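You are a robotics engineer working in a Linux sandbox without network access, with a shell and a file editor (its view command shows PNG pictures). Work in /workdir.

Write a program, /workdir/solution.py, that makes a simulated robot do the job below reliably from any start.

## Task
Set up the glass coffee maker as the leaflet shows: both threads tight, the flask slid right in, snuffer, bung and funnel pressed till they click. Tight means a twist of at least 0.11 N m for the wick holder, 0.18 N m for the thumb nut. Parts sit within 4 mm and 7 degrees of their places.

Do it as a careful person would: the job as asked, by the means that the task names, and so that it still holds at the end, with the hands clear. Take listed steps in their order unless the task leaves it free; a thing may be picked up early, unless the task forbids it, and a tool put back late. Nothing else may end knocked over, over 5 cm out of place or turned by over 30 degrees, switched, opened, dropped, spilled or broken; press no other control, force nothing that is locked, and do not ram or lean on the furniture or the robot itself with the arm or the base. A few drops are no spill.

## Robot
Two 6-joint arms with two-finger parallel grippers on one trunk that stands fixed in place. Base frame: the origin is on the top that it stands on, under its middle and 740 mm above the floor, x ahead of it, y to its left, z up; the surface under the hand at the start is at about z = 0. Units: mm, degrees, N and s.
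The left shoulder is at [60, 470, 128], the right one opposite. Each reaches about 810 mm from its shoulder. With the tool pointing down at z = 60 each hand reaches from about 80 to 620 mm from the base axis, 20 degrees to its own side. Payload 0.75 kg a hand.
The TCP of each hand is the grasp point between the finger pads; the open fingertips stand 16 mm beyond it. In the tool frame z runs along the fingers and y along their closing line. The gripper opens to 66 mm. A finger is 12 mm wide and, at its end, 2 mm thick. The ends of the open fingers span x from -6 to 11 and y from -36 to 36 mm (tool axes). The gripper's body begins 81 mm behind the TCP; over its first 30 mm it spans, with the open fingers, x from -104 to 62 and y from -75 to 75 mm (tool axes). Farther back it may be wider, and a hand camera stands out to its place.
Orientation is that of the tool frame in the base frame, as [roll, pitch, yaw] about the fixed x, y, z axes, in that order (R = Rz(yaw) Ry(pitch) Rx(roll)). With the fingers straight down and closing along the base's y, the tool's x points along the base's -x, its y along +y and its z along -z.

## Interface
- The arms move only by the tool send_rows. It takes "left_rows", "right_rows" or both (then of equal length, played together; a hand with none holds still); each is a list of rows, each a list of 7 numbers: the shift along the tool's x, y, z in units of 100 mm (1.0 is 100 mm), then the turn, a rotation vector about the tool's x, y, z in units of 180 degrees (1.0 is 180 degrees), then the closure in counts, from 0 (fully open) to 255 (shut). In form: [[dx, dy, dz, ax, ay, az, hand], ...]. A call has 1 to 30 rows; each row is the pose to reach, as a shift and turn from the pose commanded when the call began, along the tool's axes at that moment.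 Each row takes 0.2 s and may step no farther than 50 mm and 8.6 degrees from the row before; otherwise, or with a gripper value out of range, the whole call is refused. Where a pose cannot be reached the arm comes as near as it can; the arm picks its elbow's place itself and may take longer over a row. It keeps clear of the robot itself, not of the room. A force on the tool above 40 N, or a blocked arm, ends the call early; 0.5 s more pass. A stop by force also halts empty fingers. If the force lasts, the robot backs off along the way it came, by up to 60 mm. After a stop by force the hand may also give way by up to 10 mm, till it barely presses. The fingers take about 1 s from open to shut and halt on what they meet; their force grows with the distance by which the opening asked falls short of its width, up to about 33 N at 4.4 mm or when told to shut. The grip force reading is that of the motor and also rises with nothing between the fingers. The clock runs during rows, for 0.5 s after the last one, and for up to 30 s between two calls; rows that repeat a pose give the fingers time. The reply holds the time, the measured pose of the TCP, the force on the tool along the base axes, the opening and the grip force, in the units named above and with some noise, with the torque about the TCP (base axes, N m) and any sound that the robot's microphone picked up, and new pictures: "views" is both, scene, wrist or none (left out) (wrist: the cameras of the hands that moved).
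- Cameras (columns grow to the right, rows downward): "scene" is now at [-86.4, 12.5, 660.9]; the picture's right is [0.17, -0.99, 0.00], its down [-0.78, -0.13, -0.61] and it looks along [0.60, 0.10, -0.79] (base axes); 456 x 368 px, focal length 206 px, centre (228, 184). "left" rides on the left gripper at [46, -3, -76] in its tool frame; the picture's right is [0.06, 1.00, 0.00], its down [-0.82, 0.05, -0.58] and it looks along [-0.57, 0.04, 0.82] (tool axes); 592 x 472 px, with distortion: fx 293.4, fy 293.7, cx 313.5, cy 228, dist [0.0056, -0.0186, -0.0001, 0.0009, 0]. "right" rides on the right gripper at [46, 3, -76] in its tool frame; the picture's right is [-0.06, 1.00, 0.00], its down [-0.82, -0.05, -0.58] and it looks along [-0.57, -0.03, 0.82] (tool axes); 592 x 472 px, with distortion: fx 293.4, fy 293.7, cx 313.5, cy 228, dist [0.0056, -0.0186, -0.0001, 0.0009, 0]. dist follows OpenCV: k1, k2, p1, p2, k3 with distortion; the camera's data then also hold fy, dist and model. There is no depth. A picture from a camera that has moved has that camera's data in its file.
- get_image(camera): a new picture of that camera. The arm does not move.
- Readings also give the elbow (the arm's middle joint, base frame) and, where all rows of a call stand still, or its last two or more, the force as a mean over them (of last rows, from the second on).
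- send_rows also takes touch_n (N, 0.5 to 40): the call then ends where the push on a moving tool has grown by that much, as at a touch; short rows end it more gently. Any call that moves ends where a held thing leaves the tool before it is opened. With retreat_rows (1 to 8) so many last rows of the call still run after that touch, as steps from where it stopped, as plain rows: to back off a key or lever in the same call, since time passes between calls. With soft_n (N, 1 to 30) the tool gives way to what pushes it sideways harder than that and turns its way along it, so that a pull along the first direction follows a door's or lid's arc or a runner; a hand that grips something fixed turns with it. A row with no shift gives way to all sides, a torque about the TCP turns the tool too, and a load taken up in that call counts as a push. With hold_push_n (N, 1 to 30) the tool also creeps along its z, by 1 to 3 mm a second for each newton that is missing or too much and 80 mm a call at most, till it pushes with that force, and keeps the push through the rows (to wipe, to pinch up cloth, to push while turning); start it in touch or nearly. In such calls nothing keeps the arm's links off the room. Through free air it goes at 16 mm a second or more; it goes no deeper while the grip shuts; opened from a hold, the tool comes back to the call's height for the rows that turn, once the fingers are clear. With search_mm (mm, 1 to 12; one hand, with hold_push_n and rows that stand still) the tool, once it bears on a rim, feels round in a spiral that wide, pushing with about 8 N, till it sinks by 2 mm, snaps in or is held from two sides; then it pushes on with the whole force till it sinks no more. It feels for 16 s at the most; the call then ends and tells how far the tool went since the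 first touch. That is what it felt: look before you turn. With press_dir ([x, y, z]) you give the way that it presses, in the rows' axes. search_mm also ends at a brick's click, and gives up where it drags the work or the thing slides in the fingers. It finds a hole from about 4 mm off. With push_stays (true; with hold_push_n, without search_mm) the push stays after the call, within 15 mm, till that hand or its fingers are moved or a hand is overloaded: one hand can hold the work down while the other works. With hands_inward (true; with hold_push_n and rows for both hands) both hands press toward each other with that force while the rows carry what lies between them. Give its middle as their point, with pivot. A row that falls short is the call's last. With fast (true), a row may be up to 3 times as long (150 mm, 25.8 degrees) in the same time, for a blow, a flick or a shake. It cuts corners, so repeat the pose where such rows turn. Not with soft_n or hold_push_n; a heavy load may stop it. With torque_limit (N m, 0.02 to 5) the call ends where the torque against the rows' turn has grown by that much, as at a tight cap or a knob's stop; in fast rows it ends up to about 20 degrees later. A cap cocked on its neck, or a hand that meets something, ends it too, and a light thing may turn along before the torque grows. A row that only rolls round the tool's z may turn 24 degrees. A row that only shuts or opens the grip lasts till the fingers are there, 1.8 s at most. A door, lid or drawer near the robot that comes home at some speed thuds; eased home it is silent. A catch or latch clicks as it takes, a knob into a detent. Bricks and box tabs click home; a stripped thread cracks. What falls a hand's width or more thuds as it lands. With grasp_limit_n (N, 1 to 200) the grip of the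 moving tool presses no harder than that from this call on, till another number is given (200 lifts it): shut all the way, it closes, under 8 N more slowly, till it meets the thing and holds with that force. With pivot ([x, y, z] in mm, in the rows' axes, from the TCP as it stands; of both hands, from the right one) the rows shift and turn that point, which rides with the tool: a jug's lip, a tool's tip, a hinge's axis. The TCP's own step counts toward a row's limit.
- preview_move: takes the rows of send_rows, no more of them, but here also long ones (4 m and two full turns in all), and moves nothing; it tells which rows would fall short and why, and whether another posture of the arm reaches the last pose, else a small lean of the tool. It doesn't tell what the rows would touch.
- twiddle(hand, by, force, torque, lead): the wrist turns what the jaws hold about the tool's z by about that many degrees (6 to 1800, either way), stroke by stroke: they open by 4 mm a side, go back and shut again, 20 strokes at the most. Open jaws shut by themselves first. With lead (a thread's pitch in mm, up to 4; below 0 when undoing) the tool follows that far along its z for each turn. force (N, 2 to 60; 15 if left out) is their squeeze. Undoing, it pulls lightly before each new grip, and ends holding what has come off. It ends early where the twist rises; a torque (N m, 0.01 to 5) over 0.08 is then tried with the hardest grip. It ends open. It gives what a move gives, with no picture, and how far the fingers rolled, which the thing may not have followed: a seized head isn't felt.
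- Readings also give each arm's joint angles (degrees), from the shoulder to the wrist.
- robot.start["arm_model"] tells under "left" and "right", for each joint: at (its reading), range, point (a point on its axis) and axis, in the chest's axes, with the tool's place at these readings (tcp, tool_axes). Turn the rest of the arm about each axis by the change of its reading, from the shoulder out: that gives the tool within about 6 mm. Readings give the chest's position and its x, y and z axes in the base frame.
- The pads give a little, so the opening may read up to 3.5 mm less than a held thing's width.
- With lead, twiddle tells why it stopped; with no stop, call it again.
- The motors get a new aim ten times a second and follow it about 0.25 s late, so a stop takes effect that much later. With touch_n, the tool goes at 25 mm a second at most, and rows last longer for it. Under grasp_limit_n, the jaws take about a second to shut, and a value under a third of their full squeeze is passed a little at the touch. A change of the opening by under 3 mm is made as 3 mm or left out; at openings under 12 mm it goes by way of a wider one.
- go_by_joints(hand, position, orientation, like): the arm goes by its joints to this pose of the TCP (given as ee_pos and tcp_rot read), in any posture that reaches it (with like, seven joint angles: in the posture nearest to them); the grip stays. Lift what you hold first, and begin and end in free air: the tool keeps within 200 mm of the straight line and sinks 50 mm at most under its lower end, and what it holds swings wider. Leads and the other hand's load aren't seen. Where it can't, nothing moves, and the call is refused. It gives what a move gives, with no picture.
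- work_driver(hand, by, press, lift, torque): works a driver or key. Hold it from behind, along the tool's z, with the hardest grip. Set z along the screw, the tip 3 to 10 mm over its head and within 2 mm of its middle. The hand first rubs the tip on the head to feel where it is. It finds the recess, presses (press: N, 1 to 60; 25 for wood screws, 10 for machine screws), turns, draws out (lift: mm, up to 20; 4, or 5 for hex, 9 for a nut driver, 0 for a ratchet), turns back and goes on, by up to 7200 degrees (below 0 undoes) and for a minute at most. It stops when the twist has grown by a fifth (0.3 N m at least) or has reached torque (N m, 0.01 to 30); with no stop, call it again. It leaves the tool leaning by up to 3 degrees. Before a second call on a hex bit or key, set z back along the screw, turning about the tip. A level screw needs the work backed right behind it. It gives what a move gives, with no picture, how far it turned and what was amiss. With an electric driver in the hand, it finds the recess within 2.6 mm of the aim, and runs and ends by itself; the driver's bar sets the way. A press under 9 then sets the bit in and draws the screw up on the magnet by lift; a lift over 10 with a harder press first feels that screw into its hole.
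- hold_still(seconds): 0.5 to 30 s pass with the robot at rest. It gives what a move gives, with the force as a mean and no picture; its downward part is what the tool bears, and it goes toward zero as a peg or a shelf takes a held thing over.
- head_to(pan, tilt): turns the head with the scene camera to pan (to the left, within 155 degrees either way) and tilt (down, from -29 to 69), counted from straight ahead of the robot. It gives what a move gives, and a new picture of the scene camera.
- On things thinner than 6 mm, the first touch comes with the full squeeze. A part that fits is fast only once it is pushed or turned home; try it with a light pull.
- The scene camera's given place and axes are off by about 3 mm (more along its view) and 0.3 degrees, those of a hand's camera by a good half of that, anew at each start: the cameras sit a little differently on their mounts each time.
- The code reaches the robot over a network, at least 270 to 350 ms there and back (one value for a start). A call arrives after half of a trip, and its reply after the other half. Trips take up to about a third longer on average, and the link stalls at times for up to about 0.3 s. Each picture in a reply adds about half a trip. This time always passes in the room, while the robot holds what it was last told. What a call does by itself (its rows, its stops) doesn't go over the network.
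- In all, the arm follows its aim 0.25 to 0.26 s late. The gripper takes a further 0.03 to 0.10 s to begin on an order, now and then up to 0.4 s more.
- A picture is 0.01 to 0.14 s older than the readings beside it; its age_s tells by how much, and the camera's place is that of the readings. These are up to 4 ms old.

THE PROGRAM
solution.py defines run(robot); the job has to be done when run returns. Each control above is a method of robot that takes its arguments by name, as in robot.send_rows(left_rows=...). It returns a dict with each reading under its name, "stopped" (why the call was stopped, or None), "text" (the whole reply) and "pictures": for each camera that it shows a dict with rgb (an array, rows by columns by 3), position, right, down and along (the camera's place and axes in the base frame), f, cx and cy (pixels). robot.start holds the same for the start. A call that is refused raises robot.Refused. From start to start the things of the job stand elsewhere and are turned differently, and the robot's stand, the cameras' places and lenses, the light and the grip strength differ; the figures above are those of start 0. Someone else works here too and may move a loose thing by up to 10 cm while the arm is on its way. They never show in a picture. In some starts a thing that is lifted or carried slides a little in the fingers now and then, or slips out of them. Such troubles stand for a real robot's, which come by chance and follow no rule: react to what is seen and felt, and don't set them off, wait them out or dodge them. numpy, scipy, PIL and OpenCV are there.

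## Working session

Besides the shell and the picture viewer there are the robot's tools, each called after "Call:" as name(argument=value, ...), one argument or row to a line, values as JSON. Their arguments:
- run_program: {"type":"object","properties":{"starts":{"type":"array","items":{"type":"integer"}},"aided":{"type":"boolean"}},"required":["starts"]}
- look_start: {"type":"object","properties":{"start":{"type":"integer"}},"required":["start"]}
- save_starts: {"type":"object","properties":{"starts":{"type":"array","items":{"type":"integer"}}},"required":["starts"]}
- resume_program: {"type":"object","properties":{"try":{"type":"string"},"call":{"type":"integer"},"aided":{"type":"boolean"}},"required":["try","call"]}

Start 0 reads:
clock: 0.0
left_ee_pos: [258.0, 131.3, 297.3]
left_tcp_rot: [179.0, -0.6, 179.7]
left_force: [0.5, 0.4, 0.8]
left_torque: [-0.02, 0.0, 0.01]
left_finger_gap: 66.0
left_finger_force: 0.1
left_joint angles: [59.7, 9.5, 0.0, 64.5, 0.0, 107.2, 59.4]
left_elbow: [115.0, 376.9, 413.8]
right_ee_pos: [278.0, -75.7, 296.1]
right_tcp_rot: [-178.9, -0.7, -179.6]
right_force: [-0.3, -1.0, -1.2]
right_torque: [0.08, -0.01, 0.01]
right_finger_gap: 66.0
right_finger_force: 0.0
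right_joint angles: [61.1, 25.0, 0.0, 41.2, 0.1, 115.2, 60.6]
right_elbow: [147.1, -312.0, 375.1]
chest position: [0.1, 0.1, 127.9]
chest axes: [[1.0, -0.0004, 0.0], [0.0004, 1.0, 0.0], [0.0, 0.0, 1.0]]
head pan, tilt: [9.7, 52.4]
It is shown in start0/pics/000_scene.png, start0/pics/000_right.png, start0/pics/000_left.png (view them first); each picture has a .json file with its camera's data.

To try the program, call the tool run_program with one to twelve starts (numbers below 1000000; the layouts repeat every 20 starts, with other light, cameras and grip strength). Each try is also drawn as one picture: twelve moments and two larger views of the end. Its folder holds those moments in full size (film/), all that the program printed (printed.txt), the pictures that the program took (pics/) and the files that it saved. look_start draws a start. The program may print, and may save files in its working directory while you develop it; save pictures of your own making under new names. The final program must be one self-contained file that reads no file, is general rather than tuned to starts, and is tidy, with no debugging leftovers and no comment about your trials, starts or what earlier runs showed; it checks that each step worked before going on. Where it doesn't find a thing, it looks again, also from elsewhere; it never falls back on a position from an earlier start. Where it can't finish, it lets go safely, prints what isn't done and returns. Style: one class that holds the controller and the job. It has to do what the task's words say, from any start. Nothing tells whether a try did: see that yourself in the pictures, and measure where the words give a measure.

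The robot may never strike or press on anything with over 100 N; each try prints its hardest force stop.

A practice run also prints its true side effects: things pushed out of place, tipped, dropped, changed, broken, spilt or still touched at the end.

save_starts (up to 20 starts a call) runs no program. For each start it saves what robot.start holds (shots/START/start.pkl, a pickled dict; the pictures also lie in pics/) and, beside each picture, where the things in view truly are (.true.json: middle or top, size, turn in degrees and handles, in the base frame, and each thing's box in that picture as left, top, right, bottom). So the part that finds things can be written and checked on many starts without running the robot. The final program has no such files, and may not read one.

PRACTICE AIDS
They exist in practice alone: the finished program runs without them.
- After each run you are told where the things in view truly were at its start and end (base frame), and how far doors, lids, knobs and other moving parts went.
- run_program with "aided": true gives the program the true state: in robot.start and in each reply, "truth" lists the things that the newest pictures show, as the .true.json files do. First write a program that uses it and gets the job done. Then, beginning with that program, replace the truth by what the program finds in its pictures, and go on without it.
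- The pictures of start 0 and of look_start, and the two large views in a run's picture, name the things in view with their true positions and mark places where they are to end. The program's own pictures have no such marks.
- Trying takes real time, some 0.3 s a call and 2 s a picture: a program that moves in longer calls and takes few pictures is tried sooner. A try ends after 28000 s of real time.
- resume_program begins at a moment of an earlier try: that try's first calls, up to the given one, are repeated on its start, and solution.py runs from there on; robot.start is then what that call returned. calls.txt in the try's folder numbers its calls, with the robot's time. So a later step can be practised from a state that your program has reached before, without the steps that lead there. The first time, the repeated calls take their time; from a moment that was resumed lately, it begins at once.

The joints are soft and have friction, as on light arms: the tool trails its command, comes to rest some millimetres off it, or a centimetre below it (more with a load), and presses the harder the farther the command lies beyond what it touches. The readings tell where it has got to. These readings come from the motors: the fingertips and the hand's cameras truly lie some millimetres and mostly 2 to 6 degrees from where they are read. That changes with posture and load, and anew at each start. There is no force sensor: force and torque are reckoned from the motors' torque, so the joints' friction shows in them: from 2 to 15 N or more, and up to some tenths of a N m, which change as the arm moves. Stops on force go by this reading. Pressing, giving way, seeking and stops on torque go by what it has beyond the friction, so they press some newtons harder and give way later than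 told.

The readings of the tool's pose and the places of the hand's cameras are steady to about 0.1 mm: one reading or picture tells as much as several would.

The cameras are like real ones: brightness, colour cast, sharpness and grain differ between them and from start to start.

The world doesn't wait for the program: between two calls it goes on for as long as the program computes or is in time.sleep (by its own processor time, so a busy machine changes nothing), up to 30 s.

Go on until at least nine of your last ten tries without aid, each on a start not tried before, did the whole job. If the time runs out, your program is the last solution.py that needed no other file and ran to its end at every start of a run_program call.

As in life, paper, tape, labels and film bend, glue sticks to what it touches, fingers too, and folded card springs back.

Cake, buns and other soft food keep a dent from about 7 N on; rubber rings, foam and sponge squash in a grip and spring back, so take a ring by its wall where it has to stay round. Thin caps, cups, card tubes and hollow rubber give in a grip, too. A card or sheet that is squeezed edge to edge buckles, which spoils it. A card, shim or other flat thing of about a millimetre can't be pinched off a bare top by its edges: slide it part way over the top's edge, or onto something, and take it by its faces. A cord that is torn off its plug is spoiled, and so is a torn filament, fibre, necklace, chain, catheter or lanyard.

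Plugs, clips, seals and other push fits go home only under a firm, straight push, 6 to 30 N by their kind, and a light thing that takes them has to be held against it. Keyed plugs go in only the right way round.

```bash
cd /workdir; ls -laR . | head -50; cat start0/pics/*.json; nproc; free -g; python3 -c "import cv2, scipy, numpy; print(cv2.__version__, scipy.__version__, numpy.__version__)"; pip list 2>/dev/null
```

```text
.:
total 16
drwxr-xr-x  4 agent agent 4096 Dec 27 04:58 .
drwxr-xr-x 22 root  root  4096 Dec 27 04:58 ..
drwxr-xr-x  2 agent agent 4096 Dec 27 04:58 pics
drwxr-xr-x  3 agent agent 4096 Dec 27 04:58 start0

./pics:
total 8
drwxr-xr-x 2 agent agent 4096 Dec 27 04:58 .
drwxr-xr-x 4 agent agent 4096 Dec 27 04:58 ..

./start0:
total 12
drwxr-xr-x 3 agent agent 4096 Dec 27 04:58 .
drwxr-xr-x 4 agent agent 4096 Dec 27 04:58 ..
drwxr-xr-x 2 agent agent 4096 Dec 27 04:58 pics

./start0/pics:
total 976
drwxr-xr-x 2 agent agent   4096 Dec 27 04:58 .
drwxr-xr-x 3 agent agent   4096 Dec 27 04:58 ..
-rw-r--r-- 1 agent agent    272 Jan  1  1970 000_left.json
-rw-r--r-- 1 agent agent 313999 Jan  1  1970 000_left.png
-rw-r--r-- 1 agent agent    276 Jan  1  1970 000_right.json
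-rw-r--r-- 1 agent agent 391874 Jan  1  1970 000_right.png
-rw-r--r-- 1 agent agent    194 Jan  1  1970 000_scene.json
-rw-r--r-- 1 agent agent 268523 Jan  1  1970 000_scene.png
{"position": [212.2, 127.1, 373.5], "right": [-0.055, 0.9983, 0.019], "down": [0.8229, 0.0346, 0.5671], "along": [0.5655, 0.0468, -0.8234], "f": 293.4, "cx": 313.5, "cy": 228.0, "fy": 293.7, "dist": [0.0056, -0.0186, -0.0001, 0.0009, 0], "model": "radial", "age_s": 0.033}{"position": [231.9, -71.4, 372.8], "right": [0.0527, 0.9984, -0.0201], "down": [0.8241, -0.0322, 0.5656], "along": [0.5641, -0.0464, -0.8245], "f": 293.4, "cx": 313.5, "cy": 228.0, "fy": 293.7, "dist": [0.0056, -0.0186, -0.0001, 0.0009, 0], "model": "radial", "age_s": 0.045}{"position": [-86.4, 12.5, 660.9], "right": [0.1674, -0.9859, 0.0], "down": [-0.7816, -0.1328, -0.6095], "along": [0.6009, 0.1021, -0.7928], "f": 205.6, "cx": 228.0, "cy": 184.0, "age_s": 0.025}2
               total        used        free      shared  buff/cache   available
Mem:               3           0           3           0           0           3
Swap:              0           0           0
4.12.0 1.16.1 2.3.5
```

View /workdir/start0/pics/000_scene.png

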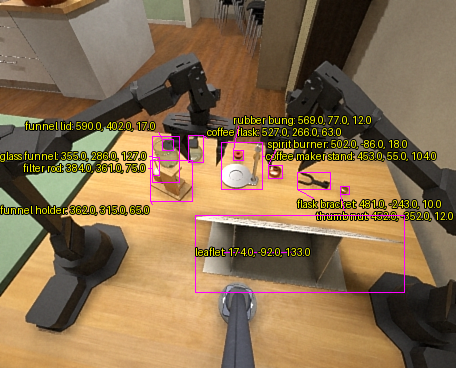

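View /workdir/start0/pics/000_right.png

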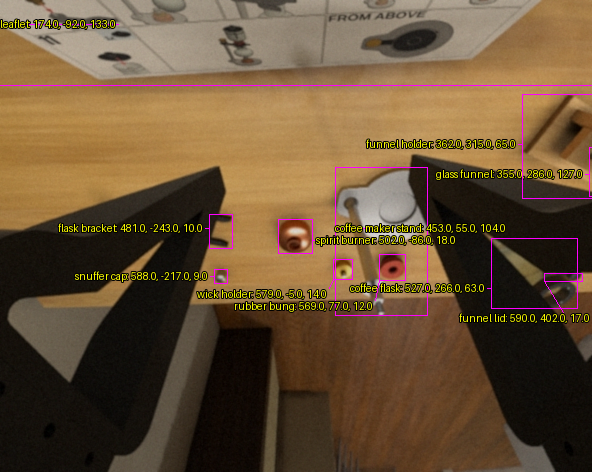

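View /workdir/start0/pics/000_left.png

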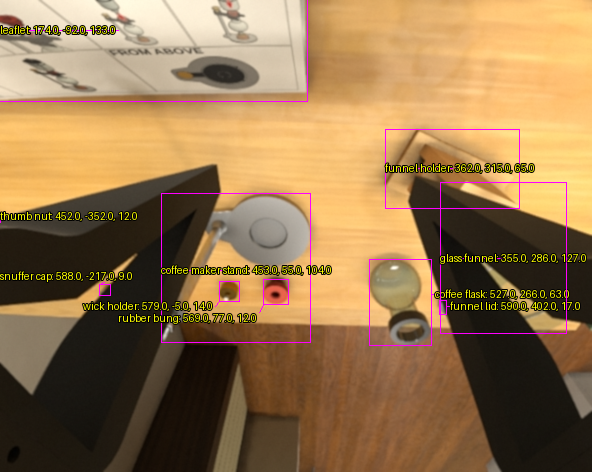

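Call:
save_starts(
  starts=[0,1,2,3,4,5,6,7,8,9,10,11,12,13,14,15,16,17,18,19],
)

```text
shots/0: start.pkl, pics/000_scene.true.json, pics/000_right.true.json, pics/000_left.true.json
shots/1: start.pkl, pics/000_scene.true.json, pics/000_right.true.json, pics/000_left.true.json
shots/2: start.pkl, pics/000_scene.true.json, pics/000_right.true.json, pics/000_left.true.json
shots/3: start.pkl, pics/000_scene.true.json, pics/000_right.true.json, pics/000_left.true.json
shots/4: start.pkl, pics/000_scene.true.json, pics/000_right.true.json, pics/000_left.true.json
shots/5: start.pkl, pics/000_scene.true.json, pics/000_right.true.json, pics/000_left.true.json
shots/6: start.pkl, pics/000_scene.true.json, pics/000_right.true.json, pics/000_left.true.json
shots/7: start.pkl, pics/000_scene.true.json, pics/000_right.true.json, pics/000_left.true.json
shots/8: start.pkl, pics/000_scene.true.json, pics/000_right.true.json, pics/000_left.true.json
shots/9: start.pkl, pics/000_scene.true.json, pics/000_right.true.json, pics/000_left.true.json
shots/10: start.pkl, pics/000_scene.true.json, pics/000_right.true.json, pics/000_left.true.json
shots/11: start.pkl, pics/000_scene.true.json, pics/000_right.true.json, pics/000_left.true.json
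shots/12: start.pkl, pics/000_scene.true.json, pics/000_right.true.json, pics/000_left.true.json
shots/13: start.pkl, pics/000_scene.true.json, pics/000_right.true.json, pics/000_left.true.json
shots/14: start.pkl, pics/000_scene.true.json, pics/000_right.true.json, pics/000_left.true.json
shots/15: start.pkl, pics/000_scene.true.json, pics/000_right.true.json, pics/000_left.true.json
shots/16: start.pkl, pics/000_scene.true.json, pics/000_right.true.json, pics/000_left.true.json
shots/17: start.pkl, pics/000_scene.true.json, pics/000_right.true.json, pics/000_left.true.json
shots/18: start.pkl, pics/000_scene.true.json, pics/000_right.true.json, pics/000_left.true.json
shots/19: start.pkl, pics/000_scene.true.json, pics/000_right.true.json, pics/000_left.true.json
```

Call:
look_start(
  start=1,
)

```text
clock: 0.0
left_ee_pos: [265.3, 115.7, 297.3]
left_tcp_rot: [179.1, -0.5, 179.7]
left_force: [0.0, -0.3, -1.1]
left_torque: [0.02, 0.02, 0.0]
left_finger_gap: 66.0
left_finger_force: 0.0
left_joint angles: [59.9, 13.3, 0.0, 59.0, 0.0, 108.7, 59.6]
left_elbow: [123.9, 360.0, 405.9]
right_ee_pos: [303.7, -181.4, 297.3]
right_tcp_rot: [-179.1, -0.8, -179.7]
right_force: [-0.3, 0.5, 0.6]
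right_torque: [0.01, 0.01, -0.02]
right_finger_gap: 66.0
right_finger_force: 0.2
right_joint angles: [49.8, 6.3, 0.0, 68.8, 0.1, 106.2, 49.5]
right_elbow: [119.0, -400.2, 420.1]
chest position: [-0.0, -0.0, 128.1]
chest axes: [[1.0, -0.0004, 0.0], [0.0004, 1.0, 0.0], [0.0, 0.0, 1.0]]
head pan, tilt: [2.7, 58.2]
pictures: runs/002_start1/pics/000_scene.png, runs/002_start1/pics/000_right.png, runs/002_start1/pics/000_left.png
```

```bash
cd /workdir; cat shots/0/pics/000_scene.true.json; echo; cat shots/0/pics/000_right.true.json; echo; python3 -c "
import pickle
d=pickle.load(open('shots/0/start.pkl','rb'))
for k,v in d.items():
    if k=='pictures':
        for c,p in v.items(): print(c,{a:(b if a!='rgb' else b.shape) for a,b in p.items()})
    else: print(k,':',v)
"
```

```text
{"time_s": 0.0, "things": [{"name": "coffee maker stand", "centre": [453.0, 55.0, 104.0], "size": [154.0, 124.0, 207.0], "yaw": 81.0, "tilt": 0, "foot_top_z": [0.0, 207.0], "box": [221, 142, 262, 189]}, {"name": "spirit burner", "centre": [502.0, -86.0, 18.0], "size": [52.0, 52.0, 36.0], "yaw": 71.0, "tilt": 0, "foot_top_z": [0.0, 36.0], "box": [268, 165, 282, 178]}, {"name": "flask bracket", "centre": [481.0, -243.0, 10.0], "size": [116.0, 56.0, 20.0], "yaw": 75.0, "tilt": 0, "foot_top_z": [0.0, 20.0], "box": [297, 172, 330, 189]}, {"name": "coffee flask", "centre": [527.0, 266.0, 63.0], "size": [80.0, 80.0, 126.0], "yaw": 58.0, "tilt": 0, "foot_top_z": [0.0, 126.0], "box": [188, 135, 203, 162]}, {"name": "filter rod", "centre": [384.0, 361.0, 75.0], "size": [34.0, 34.0, 117.0], "yaw": 69.0, "tilt": 0, "foot_top_z": [16.0, 133.0], "box": [152, 157, 159, 175]}, {"name": "funnel lid", "centre": [590.0, 402.0, 17.0], "size": [74.0, 74.0, 34.0], "yaw": 74.0, "tilt": 0, "foot_top_z": [0.0, 34.0],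 "handles": [[590.0, 402.0, 30.0]], "box": [162, 139, 173, 150]}, {"name": "wick holder", "centre": [579.0, -5.0, 14.0], "size": [31.0, 31.0, 27.0], "yaw": 120.0, "tilt": 0, "foot_top_z": [0.0, 27.0]}, {"name": "snuffer cap", "centre": [588.0, -217.0, 9.0], "size": [18.0, 18.0, 18.0], "yaw": 84.0, "tilt": 0, "foot_top_z": [0.0, 18.0]}, {"name": "thumb nut", "centre": [452.0, -352.0, 12.0], "size": [28.0, 28.0, 23.0], "yaw": 68.0, "tilt": 0, "foot_top_z": [0.0, 23.0], "box": [340, 186, 349, 194]}, {"name": "rubber bung", "centre": [569.0, 77.0, 12.0], "size": [42.0, 42.0, 24.0], "yaw": 67.0, "tilt": 0, "foot_top_z": [0.0, 24.0], "box": [233, 150, 243, 160]}, {"name": "glass funnel", "centre": [355.0, 286.0, 127.0], "size": [70.0, 70.0, 217.0], "yaw": 69.0, "tilt": 0, "foot_top_z": [18.0, 235.0], "handles": [[355.0, 286.0, 138.0]], "box": [152, 136, 179, 182]}, {"name": "leaflet", "centre": [174.0, -92.0, 133.0], "size": [420.0, 193.0, 265.0], "yaw": 92.0, "tilt": 0, "foot_top_z": [0.0, 265.0], "box": [195, 215, 404, 292]}, {"name": "funnel holder", "centre": [362.0, 315.0, 65.0], "size": [150.0, 80.0, 130.0], "yaw": 69.0, "tilt": 0, "foot_top_z": [0.0, 130.0], "box": [150, 160, 192, 201]}]}
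{"time_s": 0.0, "things": [{"name": "coffee maker stand", "centre": [453.0, 55.0, 104.0], "size": [154.0, 124.0, 207.0], "yaw": 81.0, "tilt": 0, "foot_top_z": [0.0, 207.0], "box": [335, 167, 427, 315]}, {"name": "spirit burner", "centre": [502.0, -86.0, 18.0], "size": [52.0, 52.0, 36.0], "yaw": 71.0, "tilt": 0, "foot_top_z": [0.0, 36.0], "box": [278, 219, 312, 253]}, {"name": "flask bracket", "centre": [481.0, -243.0, 10.0], "size": [116.0, 56.0, 20.0], "yaw": 75.0, "tilt": 0, "foot_top_z": [0.0, 20.0], "box": [209, 214, 232, 248]}, {"name": "coffee flask", "centre": [527.0, 266.0, 63.0], "size": [80.0, 80.0, 126.0], "yaw": 58.0, "tilt": 0, "foot_top_z": [0.0, 126.0], "box": [491, 238, 577, 308]}, {"name": "filter rod", "centre": [384.0, 361.0, 75.0], "size": [34.0, 34.0, 117.0], "yaw": 69.0, "tilt": 0, "foot_top_z": [16.0, 133.0]}, {"name": "funnel lid", "centre": [590.0, 402.0, 17.0], "size": [74.0, 74.0, 34.0], "yaw": 74.0, "tilt": 0, "foot_top_z": [0.0, 34.0], "handles": [[590.0, 402.0, 30.0]], "box": [544, 273, 582, 281]}, {"name": "wick holder", "centre": [579.0, -5.0, 14.0], "size": [31.0, 31.0, 27.0], "yaw": 120.0, "tilt": 0, "foot_top_z": [0.0, 27.0], "box": [333, 259, 352, 279]}, {"name": "snuffer cap", "centre": [588.0, -217.0, 9.0], "size": [18.0, 18.0, 18.0], "yaw": 84.0, "tilt": 0, "foot_top_z": [0.0, 18.0], "box": [214, 269, 227, 283]}, {"name": "thumb nut", "centre": [452.0, -352.0, 12.0], "size": [28.0, 28.0, 23.0], "yaw": 68.0, "tilt": 0, "foot_top_z": [0.0, 23.0]}, {"name": "rubber bung", "centre": [569.0, 77.0, 12.0], "size": [42.0, 42.0, 24.0], "yaw": 67.0, "tilt": 0, "foot_top_z": [0.0, 24.0], "box": [379, 254, 405, 280]}, {"name": "glass funnel", "centre": [355.0, 286.0, 127.0], "size": [70.0, 70.0, 217.0], "yaw": 69.0, "tilt": 0, "foot_top_z": [18.0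, 235.0], "handles": [[355.0, 286.0, 138.0]], "box": [589, 147, 649, 196]}, {"name": "leaflet", "centre": [174.0, -92.0, 133.0], "size": [420.0, 193.0, 265.0], "yaw": 92.0, "tilt": 0, "foot_top_z": [0.0, 265.0], "box": [-16, -35, 592, 85]}, {"name": "funnel holder", "centre": [362.0, 315.0, 65.0], "size": [150.0, 80.0, 130.0], "yaw": 69.0, "tilt": 0, "foot_top_z": [0.0, 130.0], "box": [522, 94, 649, 198]}]}
stopped : None
text : clock: 0.0
left_ee_pos: [258.0, 131.3, 297.3]
left_tcp_rot: [179.0, -0.6, 179.7]
left_force: [0.5, 0.4, 0.8]
left_torque: [-0.02, 0.0, 0.01]
left_finger_gap: 66.0
left_finger_force: 0.1
left_joint angles: [59.7, 9.5, 0.0, 64.5, 0.0, 107.2, 59.4]
left_elbow: [115.0, 376.9, 413.8]
right_ee_pos: [278.0, -75.7, 296.1]
right_tcp_rot: [-178.9, -0.7, -179.6]
right_force: [-0.3, -1.0, -1.2]
right_torque: [0.08, -0.01, 0.01]
right_finger_gap: 66.0
right_finger_force: 0.0
right_joint angles: [61.1, 25.0, 0.0, 41.2, 0.1, 115.2, 60.6]
right_elbow: [147.1, -312.0, 375.1]
chest position: [0.1, 0.1, 127.9]
chest axes: [[1.0, -0.0004, 0.0], [0.0004, 1.0, 0.0], [0.0, 0.0, 1.0]]
head pan, tilt: [9.7, 52.4]
clock : 0.0
left_ee_pos : [258.0, 131.3, 297.3]
left_tcp_rot : [179.0, -0.6, 179.7]
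left_force : [0.5, 0.4, 0.8]
left_torque : [-0.02, 0.0, 0.01]
left_finger_gap : 66.0
left_finger_force : 0.1
left_joint angles : [59.7, 9.5, 0.0, 64.5, 0.0, 107.2, 59.4]
left_elbow : [115.0, 376.9, 413.8]
right_ee_pos : [278.0, -75.7, 296.1]
right_tcp_rot : [-178.9, -0.7, -179.6]
right_force : [-0.3, -1.0, -1.2]
right_torque : [0.08, -0.01, 0.01]
right_finger_gap : 66.0
right_finger_force : 0.0
right_joint angles : [61.1, 25.0, 0.0, 41.2, 0.1, 115.2, 60.6]
right_elbow : [147.1, -312.0, 375.1]
chest position : [0.1, 0.1, 127.9]
chest axes : [[1.0, -0.0004, 0.0], [0.0004, 1.0, 0.0], [0.0, 0.0, 1.0]]
head pan, tilt : [9.7, 52.4]
scene {'position': array([-86.4,  12.5, 660.9]), 'right': array([ 0.1674, -0.9859,  0.    ]), 'down': array([-0.7816, -0.1328, -0.6095]), 'along': array([ 0.6009,  0.1021, -0.7928]), 'f': 205.6, 'cx': 228.0, 'cy': 184.0, 'age_s': 0.025, 'rgb': (368, 456, 3)}
right {'position': array([231.9, -71.4, 372.8]), 'right': array([ 0.0527,  0.9984, -0.0201]), 'down': array([ 0.8241, -0.0322,  0.5656]), 'along': array([ 0.5641, -0.0464, -0.8245]), 'f': 293.4, 'cx': 313.5, 'cy': 228.0, 'fy': 293.7, 'dist': array([ 0.0056, -0.0186, -0.0001,  0.0009,  0.    ]), 'model': 'radial', 'age_s': 0.045, 'rgb': (472, 592, 3)}
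left {'position': array([212.2, 127.1, 373.5]), 'right': array([-0.055 ,  0.9983,  0.019 ]), 'down': array([0.8229, 0.0346, 0.5671]), 'along': array([ 0.5655,  0.0468, -0.8234]), 'f': 293.4, 'cx': 313.5, 'cy': 228.0, 'fy': 293.7, 'dist': array([ 0.0056, -0.0186, -0.0001,  0.0009,  0.    ]), 'model': 'radial', 'age_s': 0.033, 'rgb': (472, 592, 3)}
arm_model : {'left': {'at': [59.69, 9.49, 0.0, 64.49, 0.02, 107.23, 59.41], 'range': [[-175.0, 175.0], [-104.0, 70.0], [0.0, 0.0], [2.0, 178.0], [-175.0, 175.0], [-105.0, 126.0], [-175.0, 175.0]], 'point': [[60.0, 470.0, -48.0], [60.0, 470.0, 0.0], [60.0, 470.0, 0.0], [114.6, 376.6, 286.1], [211.6, 210.6, 341.3], [260.1, 127.7, 368.9], [258.9, 129.5, 264.2]], 'axis': [[0.0, 0.0, -1.0], [0.8633, 0.5046, 0.0], [0.0, 0.0, 0.0], [0.8633, 0.5046, 0.0], [-0.485, 0.8298, -0.2761], [0.8634, 0.5045, -0.0004], [0.0109, -0.018, 0.9998]], 'slides': [False, False, False, False, False, False, False], 'tcp': [258.0, 131.3, 169.2], 'tool_axes': [[-0.9999, 0.0041, 0.0102], [0.0043, 0.9998, 0.0179], [-0.0101, 0.018, -0.9998]]}, 'right': {'at': [61.05, 25.0, 0.0, 41.2, 0.07, 115.15, 60.59], 'range': [[-175.0, 175.0], [-104.0, 70.0], [0.0, 0.0], [2.0, 178.0], [-175.0, 175.0], [-105.0, 126.0], [-175.0, 175.0]], 'point': [[60.0, -470.0, -48.0], [60.0, -470.0, 0.0], [60.0, -470.0, 0.0], [147.5, -311.8, 246.7], [236.1, -151.7, 327.5], [280.4, -71.6, 367.8], [279.1, -73.7, 263.1]], 'axis': [[0.0, 0.0, 1.0], [-0.8751, 0.484, 0.0], [0.0, 0.0, 0.0], [-0.8751, 0.484, 0.0], [0.4429, 0.8007, 0.4035], [-0.8753, 0.4836, 0.0011], [-0.0124, -0.0201, -0.9997]], 'slides': [False, False, False, False, False, False, False], 'tcp': [277.9, -75.6, 168.1], 'tool_axes': [[-0.9999, -0.0076, 0.0118], [-0.0078, 0.9998, -0.02], [-0.0116, -0.0201, -0.9997]]}}
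```

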